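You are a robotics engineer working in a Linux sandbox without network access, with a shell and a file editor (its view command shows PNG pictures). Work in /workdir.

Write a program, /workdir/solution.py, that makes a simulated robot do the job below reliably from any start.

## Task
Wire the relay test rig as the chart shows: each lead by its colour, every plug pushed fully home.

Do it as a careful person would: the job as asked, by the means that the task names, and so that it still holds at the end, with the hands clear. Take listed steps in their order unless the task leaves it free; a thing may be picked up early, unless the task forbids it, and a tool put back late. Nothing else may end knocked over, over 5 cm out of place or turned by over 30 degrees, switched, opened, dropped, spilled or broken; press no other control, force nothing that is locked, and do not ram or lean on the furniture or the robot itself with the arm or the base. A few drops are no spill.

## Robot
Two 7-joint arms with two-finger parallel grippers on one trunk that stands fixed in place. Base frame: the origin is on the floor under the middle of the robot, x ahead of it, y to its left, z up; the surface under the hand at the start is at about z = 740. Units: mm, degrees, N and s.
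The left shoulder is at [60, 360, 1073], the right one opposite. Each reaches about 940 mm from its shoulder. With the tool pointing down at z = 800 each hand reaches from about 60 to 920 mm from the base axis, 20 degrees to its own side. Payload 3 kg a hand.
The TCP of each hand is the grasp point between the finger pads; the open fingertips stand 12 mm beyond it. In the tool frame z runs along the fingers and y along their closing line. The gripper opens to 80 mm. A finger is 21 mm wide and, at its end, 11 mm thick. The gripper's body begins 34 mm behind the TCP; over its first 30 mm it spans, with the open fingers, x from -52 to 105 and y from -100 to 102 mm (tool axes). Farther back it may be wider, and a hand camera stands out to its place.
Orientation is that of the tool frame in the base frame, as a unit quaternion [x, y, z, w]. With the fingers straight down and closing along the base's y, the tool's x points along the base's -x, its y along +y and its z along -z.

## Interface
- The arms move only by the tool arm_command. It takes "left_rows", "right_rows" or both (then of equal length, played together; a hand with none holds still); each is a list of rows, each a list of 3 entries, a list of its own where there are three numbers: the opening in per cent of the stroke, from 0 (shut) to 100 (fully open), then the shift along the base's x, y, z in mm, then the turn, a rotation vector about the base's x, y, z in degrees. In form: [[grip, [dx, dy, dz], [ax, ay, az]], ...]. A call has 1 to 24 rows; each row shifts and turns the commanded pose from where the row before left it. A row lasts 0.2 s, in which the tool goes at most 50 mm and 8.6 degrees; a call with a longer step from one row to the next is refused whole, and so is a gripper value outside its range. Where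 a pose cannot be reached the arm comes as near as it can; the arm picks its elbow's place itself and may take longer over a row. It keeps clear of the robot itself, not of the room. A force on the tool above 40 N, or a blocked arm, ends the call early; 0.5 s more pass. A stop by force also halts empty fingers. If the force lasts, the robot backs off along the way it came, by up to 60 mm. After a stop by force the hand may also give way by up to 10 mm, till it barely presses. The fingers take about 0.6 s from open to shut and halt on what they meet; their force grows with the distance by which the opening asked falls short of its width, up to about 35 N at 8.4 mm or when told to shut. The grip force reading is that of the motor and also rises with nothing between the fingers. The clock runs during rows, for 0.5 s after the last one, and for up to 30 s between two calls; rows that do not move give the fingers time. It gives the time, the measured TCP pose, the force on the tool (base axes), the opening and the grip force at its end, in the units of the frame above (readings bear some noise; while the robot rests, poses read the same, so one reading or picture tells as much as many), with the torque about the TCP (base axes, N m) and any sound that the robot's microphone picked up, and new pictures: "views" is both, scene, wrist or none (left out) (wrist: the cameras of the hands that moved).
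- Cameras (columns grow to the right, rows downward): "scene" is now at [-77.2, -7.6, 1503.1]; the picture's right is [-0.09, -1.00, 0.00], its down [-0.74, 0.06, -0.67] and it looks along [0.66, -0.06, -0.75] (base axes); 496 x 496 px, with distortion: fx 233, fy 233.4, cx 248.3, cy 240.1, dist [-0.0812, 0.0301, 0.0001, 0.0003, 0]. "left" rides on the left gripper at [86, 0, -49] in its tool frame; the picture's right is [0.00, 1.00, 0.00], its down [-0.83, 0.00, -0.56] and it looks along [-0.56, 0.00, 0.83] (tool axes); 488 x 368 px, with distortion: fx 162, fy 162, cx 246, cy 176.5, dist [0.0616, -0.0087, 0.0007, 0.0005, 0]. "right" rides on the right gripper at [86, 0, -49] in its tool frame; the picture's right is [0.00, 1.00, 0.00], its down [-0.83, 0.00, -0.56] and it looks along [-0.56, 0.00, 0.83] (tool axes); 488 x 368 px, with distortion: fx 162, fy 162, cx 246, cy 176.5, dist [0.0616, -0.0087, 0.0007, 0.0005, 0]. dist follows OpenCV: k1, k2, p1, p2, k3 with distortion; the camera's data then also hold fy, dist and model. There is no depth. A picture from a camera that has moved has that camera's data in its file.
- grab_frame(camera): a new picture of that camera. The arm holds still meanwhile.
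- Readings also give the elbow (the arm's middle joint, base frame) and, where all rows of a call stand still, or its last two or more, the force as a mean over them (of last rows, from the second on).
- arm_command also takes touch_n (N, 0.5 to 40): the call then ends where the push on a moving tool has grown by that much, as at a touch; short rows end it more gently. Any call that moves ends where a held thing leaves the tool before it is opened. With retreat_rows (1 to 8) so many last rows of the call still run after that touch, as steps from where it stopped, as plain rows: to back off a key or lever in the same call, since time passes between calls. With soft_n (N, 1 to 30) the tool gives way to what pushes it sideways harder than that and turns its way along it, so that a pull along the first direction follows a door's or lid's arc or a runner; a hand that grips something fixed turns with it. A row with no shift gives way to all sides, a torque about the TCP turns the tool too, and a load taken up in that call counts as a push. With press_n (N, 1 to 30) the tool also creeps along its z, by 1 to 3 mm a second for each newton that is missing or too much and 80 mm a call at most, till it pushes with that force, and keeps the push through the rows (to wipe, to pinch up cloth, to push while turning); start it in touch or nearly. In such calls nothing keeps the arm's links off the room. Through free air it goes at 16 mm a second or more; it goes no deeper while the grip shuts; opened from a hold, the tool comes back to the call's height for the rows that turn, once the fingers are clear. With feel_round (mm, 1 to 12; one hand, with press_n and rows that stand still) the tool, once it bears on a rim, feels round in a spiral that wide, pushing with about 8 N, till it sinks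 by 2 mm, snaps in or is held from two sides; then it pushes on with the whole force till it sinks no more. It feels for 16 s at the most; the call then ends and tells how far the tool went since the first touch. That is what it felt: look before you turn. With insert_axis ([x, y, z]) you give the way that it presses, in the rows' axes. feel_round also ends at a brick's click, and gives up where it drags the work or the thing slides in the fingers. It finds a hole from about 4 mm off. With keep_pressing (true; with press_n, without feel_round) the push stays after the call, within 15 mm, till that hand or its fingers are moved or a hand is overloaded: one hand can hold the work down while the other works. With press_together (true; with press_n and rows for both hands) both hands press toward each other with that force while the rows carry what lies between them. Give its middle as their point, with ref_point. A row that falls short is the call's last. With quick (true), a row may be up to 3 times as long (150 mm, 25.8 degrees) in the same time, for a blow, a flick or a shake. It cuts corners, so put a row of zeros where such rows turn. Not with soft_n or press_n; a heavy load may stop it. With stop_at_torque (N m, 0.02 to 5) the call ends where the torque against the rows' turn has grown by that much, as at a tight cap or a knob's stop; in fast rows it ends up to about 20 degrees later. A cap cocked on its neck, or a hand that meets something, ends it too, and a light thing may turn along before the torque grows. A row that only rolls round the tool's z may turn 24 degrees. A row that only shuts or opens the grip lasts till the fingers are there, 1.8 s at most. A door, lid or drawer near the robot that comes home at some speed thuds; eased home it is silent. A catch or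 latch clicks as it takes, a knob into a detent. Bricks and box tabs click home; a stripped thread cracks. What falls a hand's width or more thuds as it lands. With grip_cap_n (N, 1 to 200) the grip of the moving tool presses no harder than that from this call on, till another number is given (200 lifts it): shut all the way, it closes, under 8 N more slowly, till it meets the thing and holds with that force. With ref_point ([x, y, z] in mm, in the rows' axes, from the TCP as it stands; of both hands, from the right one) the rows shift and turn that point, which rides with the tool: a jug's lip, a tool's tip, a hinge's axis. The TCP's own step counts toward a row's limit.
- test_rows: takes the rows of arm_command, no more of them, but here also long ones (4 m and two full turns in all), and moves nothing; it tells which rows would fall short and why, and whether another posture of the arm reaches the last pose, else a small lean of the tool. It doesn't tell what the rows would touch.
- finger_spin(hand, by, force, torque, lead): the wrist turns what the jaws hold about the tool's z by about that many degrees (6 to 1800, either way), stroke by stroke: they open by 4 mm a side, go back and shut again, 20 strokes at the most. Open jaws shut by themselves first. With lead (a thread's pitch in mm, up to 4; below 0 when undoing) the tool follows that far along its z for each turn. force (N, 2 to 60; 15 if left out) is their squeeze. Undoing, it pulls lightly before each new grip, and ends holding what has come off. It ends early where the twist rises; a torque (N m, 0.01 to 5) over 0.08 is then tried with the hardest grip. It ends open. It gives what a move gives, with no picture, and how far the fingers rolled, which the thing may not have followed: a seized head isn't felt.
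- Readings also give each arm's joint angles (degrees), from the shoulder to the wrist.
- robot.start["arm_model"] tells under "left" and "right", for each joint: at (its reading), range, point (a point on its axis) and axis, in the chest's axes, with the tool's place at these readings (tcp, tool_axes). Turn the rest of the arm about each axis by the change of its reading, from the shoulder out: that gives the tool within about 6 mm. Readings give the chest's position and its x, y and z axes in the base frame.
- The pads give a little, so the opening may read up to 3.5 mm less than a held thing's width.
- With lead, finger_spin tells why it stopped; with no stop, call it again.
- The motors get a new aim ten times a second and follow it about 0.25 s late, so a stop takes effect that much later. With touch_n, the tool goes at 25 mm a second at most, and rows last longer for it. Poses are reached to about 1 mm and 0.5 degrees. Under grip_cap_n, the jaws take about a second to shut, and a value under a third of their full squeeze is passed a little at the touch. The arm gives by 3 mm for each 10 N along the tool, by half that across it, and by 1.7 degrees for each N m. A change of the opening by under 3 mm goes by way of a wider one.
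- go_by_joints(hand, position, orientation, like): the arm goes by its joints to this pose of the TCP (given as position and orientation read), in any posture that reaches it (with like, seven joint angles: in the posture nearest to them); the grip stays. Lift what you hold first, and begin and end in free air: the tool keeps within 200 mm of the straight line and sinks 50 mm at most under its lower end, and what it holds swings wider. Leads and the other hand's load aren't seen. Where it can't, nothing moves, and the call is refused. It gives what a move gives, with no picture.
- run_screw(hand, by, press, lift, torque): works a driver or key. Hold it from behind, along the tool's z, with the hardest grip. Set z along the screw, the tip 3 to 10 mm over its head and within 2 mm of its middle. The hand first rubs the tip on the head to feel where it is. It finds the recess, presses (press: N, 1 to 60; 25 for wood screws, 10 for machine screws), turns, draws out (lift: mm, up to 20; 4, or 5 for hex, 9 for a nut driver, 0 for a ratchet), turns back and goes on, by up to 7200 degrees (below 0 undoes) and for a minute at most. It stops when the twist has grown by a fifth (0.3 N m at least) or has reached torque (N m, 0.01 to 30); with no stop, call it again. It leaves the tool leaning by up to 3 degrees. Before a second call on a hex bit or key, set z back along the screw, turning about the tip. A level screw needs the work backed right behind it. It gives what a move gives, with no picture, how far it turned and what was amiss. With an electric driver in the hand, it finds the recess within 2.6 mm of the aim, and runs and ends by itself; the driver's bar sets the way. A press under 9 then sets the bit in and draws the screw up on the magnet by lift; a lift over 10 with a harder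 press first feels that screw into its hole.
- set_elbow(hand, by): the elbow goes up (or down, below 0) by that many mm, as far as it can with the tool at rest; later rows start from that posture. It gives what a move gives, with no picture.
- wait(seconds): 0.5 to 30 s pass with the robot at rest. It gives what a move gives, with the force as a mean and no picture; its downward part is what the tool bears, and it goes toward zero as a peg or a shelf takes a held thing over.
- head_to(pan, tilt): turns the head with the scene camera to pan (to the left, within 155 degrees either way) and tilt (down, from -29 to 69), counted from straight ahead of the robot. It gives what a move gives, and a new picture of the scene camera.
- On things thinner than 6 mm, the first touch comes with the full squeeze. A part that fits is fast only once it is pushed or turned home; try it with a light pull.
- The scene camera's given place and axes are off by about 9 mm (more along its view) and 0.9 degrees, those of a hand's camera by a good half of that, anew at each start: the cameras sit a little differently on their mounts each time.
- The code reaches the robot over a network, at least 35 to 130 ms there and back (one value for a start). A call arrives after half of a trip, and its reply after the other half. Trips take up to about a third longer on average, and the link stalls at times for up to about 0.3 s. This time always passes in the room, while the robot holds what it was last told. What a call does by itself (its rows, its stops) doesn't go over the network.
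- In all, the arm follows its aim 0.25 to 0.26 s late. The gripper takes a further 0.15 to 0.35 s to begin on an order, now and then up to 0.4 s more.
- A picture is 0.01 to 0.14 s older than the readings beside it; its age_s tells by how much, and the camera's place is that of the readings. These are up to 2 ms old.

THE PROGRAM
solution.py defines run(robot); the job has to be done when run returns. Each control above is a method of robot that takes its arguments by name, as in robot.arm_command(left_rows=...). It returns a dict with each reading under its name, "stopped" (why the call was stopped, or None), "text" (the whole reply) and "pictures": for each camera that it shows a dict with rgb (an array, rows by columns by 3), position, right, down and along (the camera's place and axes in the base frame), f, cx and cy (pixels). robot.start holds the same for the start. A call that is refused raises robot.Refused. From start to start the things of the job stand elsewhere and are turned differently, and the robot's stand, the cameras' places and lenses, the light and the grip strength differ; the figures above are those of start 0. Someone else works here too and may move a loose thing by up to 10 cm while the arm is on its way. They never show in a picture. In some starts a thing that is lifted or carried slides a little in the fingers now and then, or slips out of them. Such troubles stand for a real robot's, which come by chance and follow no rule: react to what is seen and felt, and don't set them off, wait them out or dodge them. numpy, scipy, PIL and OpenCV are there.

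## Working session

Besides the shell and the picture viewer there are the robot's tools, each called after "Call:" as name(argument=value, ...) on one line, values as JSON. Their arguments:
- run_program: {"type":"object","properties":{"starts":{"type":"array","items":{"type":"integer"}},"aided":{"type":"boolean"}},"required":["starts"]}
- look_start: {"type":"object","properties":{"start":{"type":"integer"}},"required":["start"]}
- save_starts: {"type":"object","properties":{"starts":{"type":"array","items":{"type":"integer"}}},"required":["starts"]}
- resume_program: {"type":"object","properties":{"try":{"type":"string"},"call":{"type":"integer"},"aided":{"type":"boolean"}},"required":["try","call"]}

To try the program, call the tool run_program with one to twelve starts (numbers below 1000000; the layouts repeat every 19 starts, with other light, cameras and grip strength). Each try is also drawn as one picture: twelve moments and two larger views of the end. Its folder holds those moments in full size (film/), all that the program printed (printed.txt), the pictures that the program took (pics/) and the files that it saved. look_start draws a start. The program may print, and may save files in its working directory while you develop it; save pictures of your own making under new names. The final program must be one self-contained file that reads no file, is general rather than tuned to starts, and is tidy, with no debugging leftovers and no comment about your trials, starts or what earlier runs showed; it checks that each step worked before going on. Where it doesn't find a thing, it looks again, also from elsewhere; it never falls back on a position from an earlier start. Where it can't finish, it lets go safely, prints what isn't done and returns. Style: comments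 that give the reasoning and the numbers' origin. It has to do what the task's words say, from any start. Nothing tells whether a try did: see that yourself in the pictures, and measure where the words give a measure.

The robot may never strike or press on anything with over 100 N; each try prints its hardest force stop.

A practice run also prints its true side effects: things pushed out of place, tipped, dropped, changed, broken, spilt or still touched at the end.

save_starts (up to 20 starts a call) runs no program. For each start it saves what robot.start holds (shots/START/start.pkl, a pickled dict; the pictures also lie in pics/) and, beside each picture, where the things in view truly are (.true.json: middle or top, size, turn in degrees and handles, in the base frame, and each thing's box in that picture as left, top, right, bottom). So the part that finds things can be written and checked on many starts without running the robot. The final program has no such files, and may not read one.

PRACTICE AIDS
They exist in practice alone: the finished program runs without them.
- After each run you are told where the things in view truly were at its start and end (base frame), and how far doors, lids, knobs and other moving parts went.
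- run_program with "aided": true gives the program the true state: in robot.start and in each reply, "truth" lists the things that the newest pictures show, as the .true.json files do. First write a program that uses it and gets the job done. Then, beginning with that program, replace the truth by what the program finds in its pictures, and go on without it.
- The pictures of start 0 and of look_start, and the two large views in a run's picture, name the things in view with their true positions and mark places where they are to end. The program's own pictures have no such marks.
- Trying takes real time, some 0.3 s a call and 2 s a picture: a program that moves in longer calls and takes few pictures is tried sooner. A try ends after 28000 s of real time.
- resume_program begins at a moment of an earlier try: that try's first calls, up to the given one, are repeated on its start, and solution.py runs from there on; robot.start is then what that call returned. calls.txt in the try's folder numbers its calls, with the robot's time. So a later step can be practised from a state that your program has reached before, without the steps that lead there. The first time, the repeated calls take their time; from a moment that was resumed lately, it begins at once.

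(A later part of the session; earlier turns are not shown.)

```bash
cd /workdir && cat src/a_base.py src/e_0chain.py
```

```text
from collections import namedtuple
from itertools import islice

import cv2
import numpy as np
from scipy.ndimage import map_coordinates
from scipy.optimize import least_squares
from scipy.sparse import coo_matrix
from scipy.sparse.csgraph import dijkstra
from scipy.spatial import cKDTree
from scipy.spatial.transform import Rotation

# ---------------------------------------------------------------------------
# Sizes of the equipment (mm), measured on it with the hand cameras.
# ---------------------------------------------------------------------------
TABLE = 740.0
SOCKET_Z = TABLE + 52.0      # all sockets sit in one row at this height
DISC = 10.5                  # radius of the coloured disc round a socket's hole
# Per instrument: width, depth, height, socket pitch, and its terminals from
# left to right with their disc colours. The chart lists them in this order.
INSTRUMENTS = {
    'supply': (150, 190, 125, 45.0, (('EARTH', 'green'), ('MINUS', 'black'), ('PLUS', 'red'))),
    'jig': (250, 160, 100, 40.0, (('EARTH', 'green'), ('A1', 'grey'), ('A2', 'grey'),
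                                  ('NC', 'grey'), ('COM', 'grey'), ('NO', 'grey'))),
    'meter': (160, 190, 125, 45.0, (('GUARD', 'grey'), ('LO', 'grey'), ('HI', 'grey'))),
}
# A plug, from the shoulder where the pin leaves its six-sided body.
PIN, BODY, BOOT, PLUG_RADIUS = 18.0, 34.0, 8.0, 6.0
CABLE = 410.0
COLOURS = ('green', 'black', 'red', 'yellow', 'blue')
UP = np.array([0.0, 0.0, 1.0])


def along(heading):
    """Level unit vector(s) of a heading in degrees, counted from x toward y."""
    h = np.radians(heading)
    return np.stack([np.cos(h), np.sin(h), np.zeros_like(h, dtype=float)], -1)


def wrap(angle):
    return (angle + 180.0) % 360.0 - 180.0


def at_height(point, z):
    return np.array([point[0], point[1], z], float)


def rolled_up(heading, roll):
    """The vertical after a roll about the heading; above 0 it lifts the left side."""
    return UP * np.cos(np.radians(roll)) - along(heading + 90) * np.sin(np.radians(roll))


def tool_axes(heading, lean, roll):
    """Fingers tipped by lean from straight down toward the heading, with the
    camera on that side, so that it looks down on what they hold."""
    a, up, t = along(heading), rolled_up(heading, roll), np.radians(lean)
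    x, z = a * np.cos(t) + up * np.sin(t), a * np.sin(t) - up * np.cos(t)
    return np.stack([x, np.cross(z, x), z], 1)


# ---------------------------------------------------------------------------
# Pictures
# ---------------------------------------------------------------------------
class View:
    """A picture with its camera. mount is the camera's error on its bracket
    (shift in mm and turn in degrees, camera axes); it is shared between the
    views of one camera, so all of them profit when it is refined."""

    def __init__(self, reply, camera, mount):
        pic = reply['pictures'][camera]
        self.camera, self.mount = camera, mount
        self.rgb = np.asarray(pic['rgb'], np.float32)
        self.given = np.array(pic['position'], float), np.array([pic['right'], pic['down'], pic['along']], float)
        self.focal = np.array([pic['f'], pic.get('fy', pic['f'])], float)
        self.centre = np.array([pic['cx'], pic['cy']], float)
        self.dist = np.array(pic.get('dist', [0.0] * 5), float)
        self.free = np.ones(self.rgb.shape[:2], np.uint8)
        if camera != 'scene':
            self.tcp = np.array(reply[camera + '_position'], float)
            self.axes = Rotation.from_quat(reply[camera + '_orientation']).as_matrix()
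            self.opening = reply[camera + '_grip_width']
            self.mask_fingers()

    def pose(self, mount=None):
        m = self.mount if mount is None else mount
        place, axes = self.given
        return place + m[:3] @ axes, Rotation.from_rotvec(m[3:], degrees=True).as_matrix().T @ axes

    def project(self, points, mount=None):
        """Pixels of points; far outside the picture for those out of view."""
        place, axes = self.pose(mount)
        c = (np.asarray(points, float) - place) @ axes.T
        depth = np.maximum(c[..., 2], 1e-3)
        x, y = c[..., 0] / depth, c[..., 1] / depth
        r2 = np.minimum(x * x + y * y, 5.0)     # the lens model folds back farther out
        k1, k2, p1, p2, k3 = self.dist
        gain = 1 + r2 * (k1 + r2 * (k2 + r2 * k3))
        x, y = np.clip(x, -3, 3), np.clip(y, -3, 3)
        u = x * gain + 2 * p1 * x * y + p2 * (r2 + 2 * x * x)
        v = y * gain + p1 * (r2 + 2 * y * y) + 2 * p2 * x * y
        uv = np.stack([u, v], -1) * self.focal + self.centre
        uv[c[..., 2] < 1.0] = -1000.0
        return uv

    def sample(self, points):
        """Colours at points, and whether each is in view and not behind a finger."""
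        uv = self.project(points).astype(np.float32)
        shape = uv.shape[:-1]
        uv = uv.reshape(-1, 2)
        count = len(uv)
        uv = np.pad(uv, ((0, -count % 512), (0, 0))).reshape(-1, 512, 2)
        rgb = cv2.remap(self.rgb, uv, None, cv2.INTER_CUBIC, borderMode=cv2.BORDER_REPLICATE)
        seen = cv2.remap(self.free, uv, None, cv2.INTER_NEAREST)
        return (np.maximum(rgb.reshape(-1, 3)[:count], 1.0).reshape(*shape, 3),
                seen.ravel()[:count].reshape(shape) > 0)

    def mask_fingers(self):
        """Blank the fingers: outlines (half width, from and to beyond the
        opening, z) of tip and shank in the tool frame, with a rim to spare."""
        sections = ((11, -1, 12, 13), (12, -1, 15, -9), (13, 9, 27, -24), (15, 12, 38, -38))
        self.free[:] = 1
        for side in (-1, 1):
            for pair in zip(sections, sections[1:]):
                corners = [[sx * w, side * (self.opening / 2 + y), z]
                           for w, y0, y1, z in pair for y in (y0, y1) for sx in (-1, 1)]
                uv = self.project(self.tcp + np.array(corners) @ self.axes.T)
                cv2.fillConvexPoly(self.free, cv2.convexHull(uv.round().astype(np.int32)), 0)
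        self.free[-36:] = 0      # the gripper's body shows along the lower edge
        self.free = cv2.erode(self.free, np.ones((5, 5), np.uint8), borderValue=0)


def colour_shares(ratio):
    """Per lead colour, how much of each pixel it covers (0 to 1). ratio is the
    picture divided by its pale background, which takes out cast and shade."""
    top = ratio.max(-1)
    chroma = top - ratio.min(-1)
    r, g, b = np.moveaxis(ratio, -1, 0)
    hue = np.degrees(np.arctan2(np.sqrt(3) * (g - b), 2 * r - g - b))
    coloured = np.clip((chroma - 0.05) / 0.08, 0, 1)
    # Per colour: its hue, how far that strays, and the saturation of a pixel half covered by it.
    shares = {colour: coloured * (np.abs(wrap(hue - middle)) < width) * np.clip(0.5 + (chroma / top - half) / 0.26, 0, 1)
              for colour, middle, width, half in (('red', -3, 25, 0.35), ('yellow', 47, 25, 0.40),
                                                  ('green', 130, 42, 0.24), ('blue', 222, 35, 0.32))}
    shares['black'] = np.clip((0.70 - top) / 0.22, 0, 1) * np.clip(1 - 1.5 * coloured * (chroma / top - 0.15) / 0.25, 0, 1)
    return shares

# ---------------------------------------------------------------------------
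# Postures
# ---------------------------------------------------------------------------
LEAN = 44.0                 # below 38 the camera meets the lids, above 54 the palm the table
GRIP_Z = TABLE + 16.7       # TCP height at which the leaning fingertips just miss the table
Pose = namedtuple('Pose', 'point heading lean roll', defaults=(LEAN, 0.0))
Leg = namedtuple('Leg', 'first last count ease')


def lifted(pose, z):
    return pose._replace(point=at_height(pose.point, z))


def steps(start, poses, mm=50.0, degrees=12.0):
    """The way from start through the poses, cut into steps no longer than that."""
    way = []
    for a, b in zip([start, *poses], poses):
        turn = np.linalg.norm(np.subtract(b[1:], a[1:]))
        count = int(np.ceil(max(np.linalg.norm(b.point - a.point) / mm, turn / degrees, 1)))
        way += [Pose(*(p + t * (q - p) for p, q in zip(a, b))) for t in np.arange(1, count + 1) / count]
    return way


class Chain:
    """An arm's joints, for many postures (rows of seven angles in radians) at once.

    Under rows the arm moves its joints as little as it can, so the elbow drifts,
    and the posture in which a way is begun decides whether it can be finished."""

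    def __init__(self, start, side):
        model, chest = start['arm_model'][side], np.array(start['chest axes'])
        self.sign, self.boxes = (1 if side == 'left' else -1), []
        self.rest, (self.low, self.high) = np.radians(model['at']), np.radians(model['range']).T
        self.points = start['chest position'] + np.array([*model['point'], model['tcp']]) @ chest
        self.axes, self.tool = np.array(model['axis']) @ chest, (np.array(model['tool_axes']) @ chest).T
        # First guesses have the elbow out to its own side. With it straight up,
        # joint 6 reaches its end when the fingers lean toward the panels.
        self.guesses = np.radians(np.random.default_rng(0).uniform(
            (-120, 40, 50, 80, -150, 30, -170), (-10, 90, 130, 150, -50, 120, 40), (24, 7)))
        # The ease of a grip on the table goes by the distance from the shoulder and the turn against that line.
        reach, turn = np.meshgrid(np.arange(180, 990, 30.0), np.arange(-180, 181, 15.0), indexing='ij')
        spots = at_height(self.points[0], GRIP_Z) + reach.reshape(-1, 1) * along(0.0)
        self.tables = {lean: self.best([Pose(*pair, lean) for pair in zip(spots, turn.ravel())]).reshape(turn.shape)
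                       for lean in (0.0, LEAN)}

    def frames(self, q):
        """A point on each joint's axis and then the TCP, the joints' axes, and the tool's axes."""
        turns = Rotation.from_rotvec(((q - self.rest)[..., None] * self.axes).reshape(-1, 3)).as_matrix().reshape(-1, 7, 3, 3)
        turn, points, axes = np.eye(3), [np.tile(self.points[0], (len(q), 1))], []
        for n in range(7):
            turn = turn @ turns[:, n]
            axes.append(turn @ self.axes[n])
            points.append(points[-1] + turn @ (self.points[n + 1] - self.points[n]))
        return np.stack(points, 1), np.stack(axes, 1), turn @ self.tool

    def rates(self, q):
        """How each joint shifts and turns the tool, 300 mm counting as a radian; and the tool's place and axes."""
        points, axes, tool = self.frames(q)
        return np.concatenate([np.cross(axes, points[:, 7:] - points[:, :7]) / 300, axes], 2), points[:, 7], tool

    def solve(self, q, poses, rounds):
        """The postures nearest to q that reach the poses (each for an equal share of q), and their ease."""
        goal, axes = (np.repeat(part, len(q) // len(poses), 0)
                      for part in ([pose.point for pose in poses], [tool_axes(*pose[1:]) for pose in poses]))
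        for _ in range(rounds):
            rates, point, tool = self.rates(q)
            miss = np.c_[(goal - point) / 300, Rotation.from_matrix(axes @ tool.transpose(0, 2, 1)).as_rotvec()]
            step = (rates @ np.linalg.solve(rates.transpose(0, 2, 1) @ rates + 2e-4 * np.eye(6), miss[..., None]))[..., 0]
            q = np.clip(q + step / np.maximum(np.abs(step).max(1, keepdims=True) / 0.4, 1), self.low, self.high)
        return q, np.clip(np.minimum(self.ease(q), 2 - 100 * np.linalg.norm(miss, axis=1)), -1, 1)

    def ease(self, q):
        """Below 0 for a posture that can't be taken, 1 or more for one with room all round."""
        points, axes, _ = self.frames(q)
        angles, elbow = np.degrees(q), points[:, 3]
        # At the wrist the forearm bulges inward: 85 mm along joint 6, and 65 round that.
        bulge = points[:, 5] - 85 * self.sign * axes[:, 5]
        room = np.min([bulge[:, 2] - TABLE] + [box.distance(bulge) for box in self.boxes], 0)
        return np.min([(np.degrees(np.minimum(q - self.low, self.high - q)).min(1) - 1) / 15,
                       (angles[:, 3] - 33) / 20,     # the arm is at full stretch at 27 degrees
                       (166 - angles[:, 3]) / 10,    # and meets its own shoulder at about 168
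                       (angles[:, 1] - 8) / 15,      # at 0, joints 1 and 3 are in line and spin
                       (angles[:, 2] + 20) / 15,     # the elbow stays on its own side,
                       (elbow[:, 2] - TABLE - 220) / 80,                  # over the next bench's things
                       (np.linalg.norm(elbow[:, :2], axis=1) - 200) / 60,     # and clear of the head
                       (room - 72) / 25], 0)

    def best(self, poses):
        """The ease of the best posture for each pose."""
        return self.solve(np.tile(self.guesses, (len(poses), 1)), poses, 16)[1].reshape(len(poses), -1).max(1)

    def strain(self, points, headings, lean=LEAN):
        """For grips on the table: 0 for an easy one, up to 2 at the limits, infinite beyond them."""
        away = points[..., :2] - self.points[0, :2]
        turn = wrap(headings - np.degrees(np.arctan2(away[..., 1], away[..., 0])))
        index = np.reshape([(np.linalg.norm(away, axis=-1) - 180) / 30, (turn + 180) / 15], (2, -1))
        ease = map_coordinates(self.tables[min(lean, LEAN)], index, order=1, cval=-1).reshape(np.shape(turn))
        return np.where(ease < -0.3, np.inf, np.clip(1.6 - 2 * ease, 0, 2))

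    def swings(self, q, pose):
        """The postures that raising or lowering the elbow leads to from q, the nearest first."""
        idle = np.linalg.svd(self.rates(q[None])[0][0])[0][:, -1]
        fan, ease = self.solve(q + np.r_[0:1.7:17j, 0:-1.7:17j][:, None] * idle, [pose], 6)
        rise = np.diff(self.frames(fan)[0][:, 3, 2].reshape(2, -1))
        onward = (rise * np.sign(rise[:, :1]) > 1) & (ease.reshape(2, -1)[:, 1:] > min(ease[0], 0) - 0.02)
        onward &= (rise[:, :1] * rise[::-1, :1] < 0) | (fan[1::17, 2:3] > fan[0, 2])     # from its top it sinks outward
        reached = np.logical_and.accumulate(onward, 1)
        return np.r_[fan[:1], fan.reshape(2, -1, 7)[:, 1:].transpose(1, 0, 2)[reached.T]]

    def leg(self, postures, way, worth=0.02):
        """The best of the postures to set out in, and how far to go before the
        elbow is set anew. worth is the ease that one more step makes up for."""
        trail, eases = [postures], []
        for pose in way[:18]:
            q, ease = self.solve(trail[-1], [pose], 3)
            trail.append(q)
            eases.append(ease)
        worst = np.minimum.accumulate(eases)
        score = np.minimum(worst, 0.7) + 0.1 * worst + 3 * np.minimum(worst - 0.1, 0) + worth * np.arange(len(worst))[:, None]
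        score[:, 0] += 0.05      # the first needs no swing
        step, n = np.unravel_index(score.argmax(), score.shape)
        return Leg(postures[n], trail[step + 1][n], step + 1, worst[step, n])

    def plan(self, poses, q=None):
        """The least ease along a way and the posture to begin it in, from q or from any posture."""
        way, legs = steps(poses[0], poses[1:] or poses), []
        if q is None:
            postures, ease = self.solve(self.guesses, poses[:1], 16)
            if ease.max() < 0:
                return ease.max(), None
            postures = postures[ease >= min(ease.max(), 0.3)]
        else:
            postures = self.swings(q, poses[0])
        while True:
            legs.append(self.leg(postures, way))
            here, *way = way[legs[-1].count - 1:]
            if legs[-1].ease < 0 or not way:
                return min(leg.ease for leg in legs), legs[0].first
            postures = self.swings(legs[-1].last, here)
```

```bash
cd /workdir && cat src/e_arm.py src/f_hand.py
```

```text
# ---------------------------------------------------------------------------
# The arms
# ---------------------------------------------------------------------------
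HIGH = TABLE + 150.0    # with the TCP here the whole hand passes over the instruments


def smoothed(start, way, span):
    """A running mean over so many steps. Over 6 rows, one swing of a hanging lead, it sets none off."""
    values = np.array([[*pose.point, *pose[1:]] for pose in [start] * (span - 1) + way + way[-1:] * (span - 1)])
    means = [values[n:n + span].mean(0) for n in range(len(values) - span + 1)]
    return [Pose(mean[:3], *mean[3:]) for mean in means]


class Arm:
    """One arm. It keeps the commanded pose itself, since rows count from that
    and the measured one lags it by a millimetre or two."""

    def __init__(self, robot, side):
        self.robot, self.side = robot, side
        self.sign = 1 if side == 'left' else -1
        self.chain, self.mount = Chain(robot.start, side), np.zeros(6)
        self.fence = 620.0      # beyond this x the hand only goes straight on and back, past the chart
        self.reply, self.heard = robot.start, ''
        self.opening = self.read('grip_width')
        self.aim = Pose(None, 180.0 * self.sign, 0.0)
        self.resync()
        self.home = Pose(np.array([540.0, 560.0 * self.sign, TABLE + 340]), 60.0 * self.sign)

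    def read(self, name):
        return np.array(self.reply[f'{self.side}_{name}'], float)

    def resync(self):
        """After a stop, the commanded pose is where the tool is."""
        self.axes = Rotation.from_quat(self.read('orientation')).as_matrix()
        x, y, z = self.axes.T
        heading = np.degrees(np.arctan2(y[0], -y[1]))
        self.aim = Pose(self.read('position'), self.aim.heading + wrap(heading - self.aim.heading),
                        np.degrees(np.arctan2(x[2], -z[2])), -np.degrees(np.arcsin(y[2])))

    def _rows(self, poses, mm):
        rows, point, axes = [], self.aim.point, self.axes
        for pose in steps(self.aim, poses, mm, 8.01):
            new = tool_axes(*pose[1:])
            twist = Rotation.from_matrix(new @ axes.T).as_rotvec(degrees=True)
            parts = int(np.ceil(max(np.linalg.norm(twist), 1) / 8.55))
            rows += [self._row((pose.point - point) / parts, twist / parts)] * parts
            point, axes = pose.point, new
        return rows

    def _row(self, shift=np.zeros(3), twist=np.zeros(3)):
        return [float(np.clip(self.opening / 0.8, 0, 100)), shift.tolist(), twist.tolist()]

    def _command(self, rows, **options):
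        """Runs rows; False if they were cut short."""
        self.reply = self.robot.arm_command(**{self.side + '_rows': rows}, **options)
        self.heard += self.reply.get('heard', '')
        whole = not self.reply['stopped'] and 'out of reach' not in self.reply['text']
        if not whole:
            self.resync()
        return whole

    def move(self, *poses, mm=48.0, rest=0, **options):
        """Goes through the poses, then stands for rest rows. False if cut short."""
        rows = self._rows(poses, mm) + [self._row()] * rest
        for n in range(0, len(rows), 24):
            if not self._command(rows[n:n + 24], **options):
                return False
        if poses:
            self.aim = poses[-1]
            self.axes = tool_axes(*self.aim[1:])
        return True

    def follow(self, *poses, rest=0):
        """Moves only if the robot finds the way in reach and clear of itself."""
        rows = self._rows(poses, 48.0)[:24]
        return 'every row' in self.robot.test_rows(**{self.side + '_rows': rows})['text'] and self.move(*poses, rest=rest)

    def settle(self, pose):
        """Takes out what the joints' friction leaves of the way to a pose."""
        for _ in range(3):
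            miss = pose.point - self.read('position')
            if np.abs(miss).max() < 0.7 or not self.move(self.aim._replace(point=self.aim.point + miss), rest=1):
                break

    def press(self, way, force, rest, **options):
        """Pushes along a way with a force, for so many rows."""
        self.move(rest=rest, press_n=force, insert_axis=way.tolist(), **options)
        self.resync()

    def wiggle(self, way, force, pivot, degrees):
        """Pushes along a way while the hand nods once round a pivot, half as far sideways."""
        turn, side = np.linspace(0, 2 * np.pi, 11)[:, None], -self.axes[:, 1]
        ring = degrees * (np.cos(turn) * side + 0.5 * np.sin(turn) * np.cross(way, side))
        twists = np.diff(np.pad(ring, ((1, 2), (0, 0))), axis=0)
        self._command([self._row(twist=twist) for twist in twists], press_n=force, insert_axis=way.tolist(),
                      ref_point=(pivot - self.read('position')).tolist())
        self.resync()

    def set_grip(self, opening):
        self.opening = opening
        return self.move(rest=2)

    def look(self):
        """A picture from the hand, which must be at rest."""
        self.move(rest=1, views='wrist')
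        return View(self.reply, self.side, self.mount)

    def joints(self):
        return np.radians(self.read('joint angles'))

    def set_elbow(self, way, worth):
        """Sets the elbow for the first steps of a way; returns that leg of it."""
        postures = self.chain.swings(self.joints(), self.aim)
        leg = self.chain.leg(postures, way, worth)
        now, then = self.chain.frames(np.array([postures[0], leg.first]))[0][:, 3, 2]
        if abs(then - now) > 3:
            self.reply = self.robot.set_elbow(hand=self.side, by=float(then - now))
        return leg

    def ready(self, *poses):
        """Sets the elbow for a short way that is then gone in one; False if no setting will do."""
        return self.set_elbow(steps(self.aim, poses), 10.0).ease > -0.2

    def carry(self, *poses, mm=45.0, span=1, rest=0):
        """Goes a long way in legs, setting the elbow for each. False if it stops short."""
        way = steps(self.aim, poses, mm, 8.0)
        while way:
            leg = self.set_elbow(way, 0.02)
            part, way = smoothed(self.aim, way[:leg.count], span), way[leg.count:]
            say('    leg', leg.count, '%.2f' % leg.ease, self.aim.point, self.read('joint angles')) if leg.ease < 0.2 else 0
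            if leg.ease < -0.2 or not self.follow(*part, rest=0 if way else rest):
                return False
        return True

    def jump(self, pose, like):
        """Goes by the joints, into the posture nearest to like."""
        axes = tool_axes(*pose[1:])
        try:
            self.reply = self.robot.go_by_joints(
                hand=self.side, position=pose.point.tolist(),
                orientation=Rotation.from_matrix(axes).as_quat().tolist(), like=np.degrees(like).tolist())
        except self.robot.Refused:
            return False
        self.aim, self.axes = pose, axes
        if self.reply['stopped']:
            self.resync()
        return not self.reply['stopped']

    def gate(self, pose, z):
        """The pose, at least that high and drawn back to the fence."""
        return pose._replace(point=np.array([min(pose.point[0], self.fence), pose.point[1], max(pose.point[2], z)]))

    def travel(self, pose, rest=1):
        """Takes the empty hand over the instruments to a pose; False if there is no way."""
        start, end = lifted(self.aim, max(self.aim.point[2], HIGH)), lifted(pose, max(pose.point[2], HIGH))
        a, b = (start, end) if abs(end.point[1] - start.point[1]) < 60 else (self.gate(start, HIGH), self.gate(end, HIGH))
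        # Close to the shoulder the hand gets by only with the fingers turned outward.
        for via in ([a, b], *([a, a._replace(heading=h), b._replace(heading=h), b] for h in (70.0 * self.sign, 120.0 * self.sign))):
            way = [start, *via, end, pose]
            way = [q for p, q in zip([self.aim, *way], way) if not np.allclose([*p.point, *p[1:]], [*q.point, *q[1:]])]
            if self.chain.plan([self.aim, *way], self.joints())[0] > 0.1 and self.carry(*way, rest=rest):
                return True
            if not np.allclose(self.aim.point[:2], start.point[:2], atol=5):
                break
        # By the joints the tool may sink by 50 mm and swing, hence the extra height.
        for outward in (0, 35, 70):
            above = self.gate(pose, HIGH + 80)._replace(heading=pose.heading + outward * self.sign)
            ease, like = self.chain.plan([above, end, pose])
            if ease > 0:
                say('    jump', above.point, above.heading, self.read('joint angles'))
                self.move(lifted(self.aim, max(self.aim.point[2], HIGH)), self.gate(self.aim, HIGH + 80))
                if self.jump(above, like):
                    return self.carry(end, pose, rest=rest)
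        return False

    def park(self):
        """Out to its own side, clear of the other arm and of the head's view."""
        if self.reply is self.robot.start:      # the first change of posture is a wide one, so not before the chart
            self.follow(self.home._replace(heading=100.0 * self.sign))
        if np.linalg.norm(self.aim.point - self.home.point) + abs(self.aim.heading - self.home.heading) > 10:
            self.travel(self.home)

# ---------------------------------------------------------------------------
# Room for the hand
# ---------------------------------------------------------------------------
def hand_parts(opening):
    """The hand as boxes in the tool frame: x from, to, half width, z from, to."""
    return np.array([(-11, 11, opening / 2 + 12, -12, 12),      # fingertips
                     (-12, 12, opening / 2 + 22, -19, -12),     # shanks
                     (-13, 13, opening / 2 + 29, -26, -19), (-13, 13, opening / 2 + 35, -34, -26),
                     (-32, 32, 104, -130, -34),                 # palm
                     (-52, 0, 18, -90, -45),                    # plug on the palm's back
                     (0, 86, 18, -80, -34), (0, 97, 18, -80, -46), (0, 106, 18, -80, -59),   # camera
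                     (-70, 70, 70, -320, -130)], float)         # wrist


def obstacles(boxes, more=()):
    """Points on the instruments' fronts and sides and on the plugs in them, and in
    more sockets. A plug counts as reaching down to the table, as the hand comes from above."""
    points = []
    for box in boxes:
        half = box.width / 2
        outline = np.concatenate([patch([0], np.linspace(-half, half, int(half / 3))),
                                  patch(np.arange(6, box.depth, 12), (-half, half))])
        walls = [(placed(outline, box.pose, box.heading), box.height)]
        for k, socket in enumerate(box.sockets()):
            if k in box.filled or (box, k) in more:
                outline = patch(-np.linspace(6, BODY + BOOT + 6, 7), (-7, 7))
                walls.append((placed(outline, socket, box.heading), SOCKET_Z - TABLE + 7))
        for xy, height in walls:
            points += [np.c_[xy, np.full(len(xy), TABLE + z)] for z in np.arange(height, 5, -5.0)]
    return np.concatenate(points)


def headroom(pose, opening):
    """Height of the hand's lowest corner over the table."""
    x0, x1, half, z0, z1 = hand_parts(opening).T
    x, y, z = tool_axes(*pose[1:])[2]
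    return pose.point[2] - TABLE + (np.minimum(x0 * x, x1 * x) - half * abs(y) + np.minimum(z0 * z, z1 * z)).min()


def clearance(points, pose, opening):
    """Least distance (mm, below 0 inside) from the hand at a pose to the points."""
    local = (points - pose.point) @ tool_axes(*pose[1:])
    local = local[(np.abs(local[:, :2]) < 140).all(1) & (local[:, 2] < 45) & (local[:, 2] > -350)]
    if not len(local):
        return 30.0
    x, y, z = local.T[:, :, None]
    x0, x1, half, z0, z1 = hand_parts(opening).T
    out = np.stack([np.maximum(x0 - x, x - x1), np.abs(y) - half, np.maximum(z0 - z, z - z1)])
    return min((np.sqrt((np.maximum(out, 0) ** 2).sum(0)) + np.minimum(out.max(0), 0)).min(), 30.0)
```

```bash
cd /workdir && sed -n 1,330p src/g_job.py
```

```text
# ---------------------------------------------------------------------------
# Grips
# ---------------------------------------------------------------------------
DROP = GRIP_Z - TABLE - PLUG_RADIUS - 0.5      # so far under the TCP a held plug's axis runs
CARRY_Z = TABLE + 95.0      # the fingers pass over the plugs that are in their sockets
STAND_OFF = 105.0           # from this far before its panel the camera sees a socket well
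SHOULDER = 29.0             # from the TCP to the shoulder, with the pads at the body's rear end
# A way to hold a plug: its heading less the hand's, the hand's lean and opening, where
# along the body and how high the TCP goes, and the widths that tell of a good hold.
Hold = namedtuple('Hold', 'turn lean opening offset z widths')
HOLDS = [
    # In line and leaning, the only hold that can plug in.
    *(Hold(0, lean, 22.0, BODY / 2 - SHOULDER, GRIP_Z, (11.3, 15.0)) for lean in (LEAN, 50.0)),
    Hold(180, LEAN, 22.0, 0.0, GRIP_Z, (10.5, 18.0)),
    # Upright, the fingertips pass over the 4 mm leads and still reach under the body's widest edge at 6 mm.
    *(Hold(turn, 0.0, 22.0, -3.0, TABLE + 15.7, (10.5, 15.0)) for turn in (0, 180)),
    # The palm is 200 mm wide, so a plug that lies along a panel is taken from
    # corner to corner, pin and lead passing beside the fingertips.
    *(Hold(turn, lean, 54.0, -2.0, GRIP_Z, (24.0, 42.0)) for turn in (70, -70, 110, -110) for lean in (LEAN, 50.0))]
# Lean and roll of the hand at a socket, the plainest first. Where the next instrument
# stands forward, leaning keeps the palm back and rolling lifts its end over that lid.
STANCES = [(LEAN, 0.0), (50.0, 0.0)] + [(50.0, side * roll) for roll in (10, 15, 20, 25, 30) for side in (1, -1)]
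# A lead that hangs from the hand ends 462 mm under the TCP and 58 mm behind it.
HANG_Z, HANG_BACK = TABLE + 490.0, 58.0
LAID = 470.0                # from the TCP to where the lower pin lands, so that the lead ends up taut
Socket = namedtuple('Socket', 'box number')
Stance = namedtuple('Stance', 'lean roll room')
# errand is 'fetch' (lay the plug where it can be taken in line), 'stow' (lay the
# lead beside the instruments) or 'plug'.
Grip = namedtuple('Grip', 'plug arm hold pose socket errand cost')


def grip_pose(middle, heading, hold):
    return Pose(at_height(middle + hold.offset * along(heading), hold.z), heading - hold.turn, hold.lean)


def socket_pose(socket, distance, rise, lean=LEAN, roll=0.0):
    """The hand facing a socket, its TCP so far before the panel and over the socket's axis."""
    heading = socket.box.heading
    point = socket.box.sockets()[socket.number] - distance * along(heading) + rise * rolled_up(heading, roll)
    return Pose(point, heading, lean, roll)


def paying_out(top, end):
    """Poses from where a lead hangs free down to end: first till its lower plug
    touches, then about round that plug, so that the lead neither drags nor piles up."""
    return [Pose(top.point + (end.point - top.point) * (across, across, down),
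                 *(a + across * (b - a) for a, b in zip(top[1:], end[1:])))
            for across, down in ((0, 0), (0, 0), (0, 0), (0, 0.07), (0.1, 0.18), (0.55, 0.42), (0.85, 0.72), (1, 1))]


def before_socket(socket, lean, roll, rise=DROP):
    """The hand with the pin still 30 mm from the panel and clear over the plugs beside it."""
    return socket_pose(socket, SHOULDER + PIN + 30, rise + 20, lean, roll)


def stance_at(socket, walls, lean=None, shoulder=SHOULDER):
    """The plainest stance that leaves 5 mm of room with the plug home, else the roomiest."""
    tried = []
    for angles in STANCES if lean is None else [(lean, roll) for _, roll in STANCES]:
        pose = socket_pose(socket, shoulder, DROP, *angles)
        tried.append(Stance(*angles, min(clearance(walls, pose, 20.0), headroom(pose, 20.0))))
        if tried[-1].room >= 5:
            break
    return max(tried, key=lambda stance: stance.room)


def clutter(bench, colour, middles, headings, hold):
    """How badly other leads are in the way of a hold: about 2 for a lead that a fingertip would catch."""
    leads, plugs = bench.others(colour), bench.others(colour, 7)
    headings = np.asarray(headings, float)
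    tcp = middles + hold.offset * along(headings)
    finger = patch(np.linspace(-9, 9, 7), np.linspace(7, hold.opening / 2 + 13, 8))
    fingers = placed(np.r_[finger, finger * (1, -1)], tcp, headings - hold.turn)
    cost = (17 if hold.lean else 2) * bench.read(leads, fingers).mean(-1) + 15 * bench.read(plugs, fingers).mean(-1)
    if hold.lean > LEAN:      # the plug on the palm's back then comes down to 6 mm
        cost += 3 * bench.read(plugs, placed(patch((-75, -65, -55), np.arange(-18, 19, 6)), tcp, headings - hold.turn)).max(-1)
    return cost + 8 * bench.read(leads, placed(patch(np.linspace(-24, 30, 19), (-4, 0, 4)), middles, headings)).mean(-1)


def held_shoulder(view, colour, drop):
    """How far the shoulder of a plug held in line stands before the TCP; None if
    no plug shows there. drop is its depth under the TCP."""
    heading = np.degrees(np.arctan2(view.axes[0, 1], -view.axes[1, 1]))
    ahead = np.arange(14, 46, 0.5)
    filled = plug_profile(view, colour, view.tcp - drop * UP, heading, ahead)[:, 13:28].mean(1) > 0.7
    if not filled[4:10].all() or filled.all():
        return None
    return ahead[4 + np.argmin(filled[4:])]


def standing_out(view, socket, colour):
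    """By how many mm a plug in a socket is short of home, from where its body
    narrows to the lead (6 mm wide in the picture); None if there is no such plug."""
    away = np.arange(20, 58, 0.5)
    share = plug_profile(view, colour, socket.box.sockets()[socket.number], socket.box.heading + 180, away)
    width = cv2.morphologyEx(0.5 * share.sum(1), cv2.MORPH_CLOSE, np.ones((15, 1), np.uint8)).ravel()
    body = np.median(width[:16])
    return away[np.argmin(width > (body + 6) / 2)] - BODY if body > 9.5 else None


# ---------------------------------------------------------------------------
# The job
# ---------------------------------------------------------------------------
class Job:
    def __init__(self, robot):
        self.robot = robot
        self.arms = [Arm(robot, side) for side in ('left', 'right')]
        self.boxes, self.wiring, self.bench = [], None, None
        self.stowed = {}        # colour: its lane beside the instruments, 0 being the outermost
        self.fetched = dict.fromkeys(COLOURS, 0)      # how often in a row a plug of that lead was only shifted
        self.due = []           # the leads that may be plugged in now
        self.setbacks = []      # grips that came to nothing
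        self.active = None

    def use(self, arm):
        """The arms share the space before the panels, so they take turns."""
        for other in self.arms:
            if other is not arm:
                other.park()
        self.active = arm

    def look_from(self, arm, *poses):
        """A picture from the first of the poses that the arm gets to, or None."""
        self.use(arm)
        for pose in poses:
            if arm.travel(pose):
                return arm.look()
        return None

    # -- Finding things ------------------------------------------------------
    def find_jig(self):
        front = rough_jig(View(self.robot.start, 'scene', np.zeros(6)))
        for arm in self.arms:
            arm.park()
        for pan, tilt in ((0, 48), (0, 38), (20, 48), (-20, 48)):
            if front is None:
                front = rough_jig(View(self.robot.head_to(pan=pan, tilt=tilt), 'scene', np.zeros(6)))
        return front

    def find_instruments(self, front, back):
        """Sights the sockets with both hands from three sides each, which also
        tells how the cameras sit. back moves the lookouts away from the panels."""
        views = []
        for arm in reversed(self.arms):
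            for dx, dy, heading in ((-130, 260, 75), (-160, 130, 80), (-160, -10, 60), (-130, 20, -20)):
                point = at_height(front + (dx - back, dy * arm.sign), HIGH + 10 + abs(back))
                views.append(self.look_from(arm, Pose(point, heading * arm.sign)))
        views = [view for view in views if view]
        boxes = []
        # The supply stands about 240 mm to the left of the jig, the meter as far to its right.
        for name, dy in (('jig', 0), ('supply', 240), ('meter', -240)):
            near = boxes[0].pose[:2] + (0, dy) if boxes else front
            pose, evidence = find_row(views, name, near, np.array([80.0, 70.0]) + abs(back), np.arange(-35, 36, 2.5), slack=2)
            say(name, pose, evidence)
            if np.sort(evidence)[1] < 0.5:
                return False
            boxes.append(Instrument(name, pose))
        for _ in range(2):
            sightings = [s for view in views for box in boxes for s in sight_sockets(view, box)]
            if {s[1] for s in sightings} != set(boxes):
                return False
            misses = adjust(sightings, boxes, {arm.side: arm.mount for arm in self.arms})
        say('survey', len(misses), 'median %.2f max %.2f' % (np.median(misses), misses.max()), [b.pose for b in boxes], [a.mount for a in self.arms])
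        if np.percentile(misses, 80) > 1.0:      # something was moved meanwhile
            return False
        self.boxes, self.bench = boxes, Bench(boxes)
        for arm in self.arms:      # the chart's foot begins 245 mm behind the panels
            arm.chain.boxes, arm.fence = boxes, self.bench.middle[0] + 40
        for view in views:
            view.mask_fingers()
        self.bench.update(views)
        return True

    def read_wiring(self):
        jig = self.boxes[0]
        for arm, dx, dy, z in ((0, -20, 30, 340), (0, -70, 60, 320), (1, -20, -30, 340), (1, -90, -60, 360)):
            view = self.look_from(self.arms[arm], Pose(at_height(jig.pose[:2] + (dx, dy), TABLE + z), 0.0, 80.0))
            chart = view and read_chart(view, jig)
            if chart:
                named = {box.name: box for box in self.boxes}
                self.wiring = {colour: [Socket(named[name], k) for name, k in ends] for colour, ends in chart.items()}
                say(chart)
                return True
        return False

    def overview(self, arm, spots, z=HIGH + 40):
        """Looks down from spots: ahead of the panels' middle and toward the arm's side.
        At this small lean the fingers hide nothing nearer than the bench's edge."""
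        views = []
        for dx, dy in spots:
            point = at_height(self.bench.middle + (dx, dy * arm.sign), z)
            point[0] = max(point[0], 420 - abs(point[1] - 360 * arm.sign) ** 2 / 700)      # not too near the shoulder
            poses = [Pose(point, heading * arm.sign, 20.0) for heading in (30, 60, 90, 120, 150)]
            ease = np.minimum(arm.chain.best(poses), 0.6)
            views.append(self.look_from(arm, *(poses[n] for n in np.argsort(-ease, kind='stable')[:2])))
        self.bench.update([view for view in views if view])

    def resight(self, view, socket):
        """Brings an instrument's pose up to date; False if this socket didn't show."""
        sightings = sight_sockets(view, socket.box)
        if socket.number not in [s[2] for s in sightings]:
            return False
        before = socket.box.pose.copy()
        misses = adjust(sightings, [socket.box], {})
        say('  resight', socket.box.name, len(sightings), socket.box.pose - before, misses)
        return True

    # -- Choosing ------------------------------------------------------------
    def empty(self, *colours):
        return [socket for colour in colours or COLOURS for socket in self.wiring[colour]
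                if socket.number not in socket.box.filled]

    def side(self, colour):
        """1 for a lead that belongs left of the jig's middle, else -1."""
        middle = np.mean([socket.box.sockets()[socket.number][1] for socket in self.wiring[colour]])
        return 1 if middle > self.boxes[0].pose[1] else -1

    def in_front(self):
        """The leads that still lie loose before the panels."""
        return [c for c in COLOURS if self.bench.loose(c) == 2 and c not in self.stowed]

    def must_wait(self, colour):
        """Whether this lead's plugs would be in the way of the rolled hand at another empty socket."""
        own = self.empty(colour)
        now, then = obstacles(self.boxes), obstacles(self.boxes, own)
        return any(stance_at(other, then).room < min(stance_at(other, now).room - 0.5, 3.0)
                   for other in self.empty() if other not in own)

    def grips(self, plug, arm, hold, walls):
        """What can be done with this hold on a plug, each errand with what speaks against it."""
        pose = grip_pose(plug.middle, plug.heading, hold)
        pose = pose._replace(heading=wrap(pose.heading - 50 * arm.sign) + 50 * arm.sign)
        cost = float(arm.chain.strain(pose.point, pose.heading, hold.lean))
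        room = clearance(walls, pose, hold.opening) if cost < np.inf else 0
        if room < 3:
            return []
        colour, own = plug.colour, arm.sign == self.side(plug.colour)
        cost += float(clutter(self.bench, colour, plug.middle, plug.heading, hold)) + max(10 - room, 0) / 10
        cost += 0.1 * (arm is not self.active) + 0.5 * (not own) + 0.3 * (hold.turn % 180 != 0) + 0.15 * (hold.lean != LEAN)
        for old in self.setbacks:
            if old.plug.colour == colour and np.linalg.norm(old.plug.middle - plug.middle) < 20:
                cost += 1.5 if (old.arm, old.hold.turn, old.hold.lean > 0) == (arm, hold.turn, hold.lean > 0) else 0.3
        # The end nearer the middle goes first; the other plug then lies outside the finished leads.
        socket = min(self.empty(colour), key=lambda s: s.box is not self.boxes[0])
        costs = {'fetch': cost + 1.2 + self.fetched[colour]}
        if own and hold.turn == 0 and colour not in self.due:
            costs['stow'] = cost
        elif own and hold.turn == 0 and hold.lean >= stance_at(socket, walls).lean:
            costs['plug'] = cost
        return [Grip(plug, arm, hold, pose, socket, errand, cost) for errand, cost in costs.items()]

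    def choose(self):
        """The next grip. The leads lie across each other, and a finished one would cover
        the rest. So they are first lifted off, the uppermost first, and stowed at the
        sides; then they are wired one by one, and one that is begun is finished."""
        walls, covered, front = obstacles(self.boxes), self.bench.covered(), self.in_front()
        waiting = [c for c in COLOURS if len(front) < 2 and self.bench.loose(c) == 2 and self.must_wait(c)]
        self.due = [c for c in COLOURS if c not in front or (front == [c] and c not in waiting)]
        ranked = []
        for colour, plugs in self.bench.plugs.items():
            rank = 0 if self.bench.loose(colour) < 2 else 10 + 4 * covered[colour]
            if colour in self.stowed:
                rank += 10 + 6 * (colour in waiting) - 0.6 * self.stowed[colour]
            ranked += [(rank + grip.cost + 2 * (plug.fit < 0.92), grip) for plug in plugs for arm in self.arms
                       for hold in HOLDS for grip in self.grips(plug, arm, hold, walls)]
        ranked.sort(key=lambda pair: pair[0])
        say('  ranked', [(g.plug.colour[:3], round(g.plug.middle[1]), g.arm.side[0], g.hold.turn, round(g.hold.lean), g.errand[0], round(g.cost, 1), round(float(r), 1)) for r, g in ranked[:7]], 'wait', waiting)
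        return next((grip for _, grip in ranked if self.way(grip)), None)

    def way(self, grip, q=None):
        """The poses of an errand after the grip: the first that the arm goes with ease, else the easiest, else None."""
        ways = {'fetch': self.fetch_ways, 'stow': self.stow_ways, 'plug': self.plug_ways}[grip.errand](grip)
        best, tried = None, [0.0]
        for way, then in islice(ways, 9):
            start = grip.pose if q is None else grip.arm.aim
            tried.append(grip.arm.chain.plan([start, grip.pose, *way, *then], q)[0])
            if tried[-1] > max(tried[:-1]):
                best = way
            if max(tried) > 0.45 - 0.04 * len(tried):
                break
        say('  way', grip.errand, grip.plug.colour, np.array(tried[1:]) * 10, best and best[-1][:3])
        return best

    def route(self, start, end):
        """Poses from one spot to another with a plug in the hand: low, so that the
        lead stays on the table, but over the instruments where they are in the way."""
        walls = obstacles(self.boxes)
        end = end._replace(heading=start.heading + wrap(end.heading - start.heading))
        a, b = lifted(start, CARRY_Z), lifted(end, CARRY_Z)
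        between = (Pose(*(p + t * (q - p) for p, q in zip(a, b))) for t in np.linspace(0.05, 0.95, 19))
        need = min(12.0, clearance(walls, a, 40.0), clearance(walls, b, 40.0))
        if all(clearance(walls, pose, 40.0) >= need for pose in between):
            return [a, b, end]
        return [lifted(start, HIGH), lifted(end, HIGH), end]

    def hung_ways(self, grip, landing, end):
        """Ways that lift a loose lead clear of the others and lay it out from landing to end.
        Close to the shoulder the arm needs the fingers turned outward."""
        start, sign = lifted(grip.pose, GRIP_Z + 30), grip.arm.sign
        # What the lead drags along stays well inside the bench's front edge.
        top = Pose(np.array([self.bench.middle[0] - 110, start.point[1], HANG_Z]), max(sign * start.heading, 40) * sign, start.lean)
        for heading in sign * np.array([50.0, 90.0]):
            over = Pose(at_height(landing + HANG_BACK * along(heading), HANG_Z), heading, start.lean)
            yield paying_out(top, start)[-2::-1] + paying_out(over, end)

    def free_lane(self, colour):
        return min(set(range(len(COLOURS))) - {lane for c, lane in self.stowed.items() if self.side(c) == self.side(colour)})

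    def stow_ways(self, grip):
        """Ways to a free lane beside the instruments, as far back as the arm reaches. The hand puts
        its plug down where it wants, the other lands less surely, so that keeps farther from the edge."""
        sign, middle, walls = grip.arm.sign, self.bench.middle, obstacles(self.boxes)
        lane = self.free_lane(grip.plug.colour)
        z = GRIP_Z + (14 if grip.hold.lean < LEAN else 0)      # taken upright, the plug ends with its tail down
        ends = [Pose(at_height(middle + (back, sign * (560 - 40 * lane)), z), sign * heading)
                for back in range(350, 60, -10) for heading in (20, -15, 40)]
        ends = [end for end, ease in zip(ends, grip.arm.chain.best(ends)) if ease > 0.4]
        for end in list(islice((end for end in ends if clearance(walls, end, 22.0) > 12), 10))[::3]:
            landing = np.array([max(end.point[0] - LAID, middle[0] - 205), middle[1] + sign * (520 - 45 * lane), TABLE])
            for way in self.hung_ways(grip, landing, lifted(end, z + 25)):
                yield way + [end], []

    def landing(self, grip):
        """Where a lead's second plug is to lie: outside the finished leads, within the lead's
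        length of the first socket, and far enough from the outer instrument for the palm."""
        sign, front = grip.arm.sign, self.bench.middle[0] - 205
        last = min(socket.box.pose[0] for socket in self.wiring[grip.plug.colour]) - 170
        offsets = patch(np.arange(0, max(last - front, 1), 10), np.arange(280, 400, 10))
```

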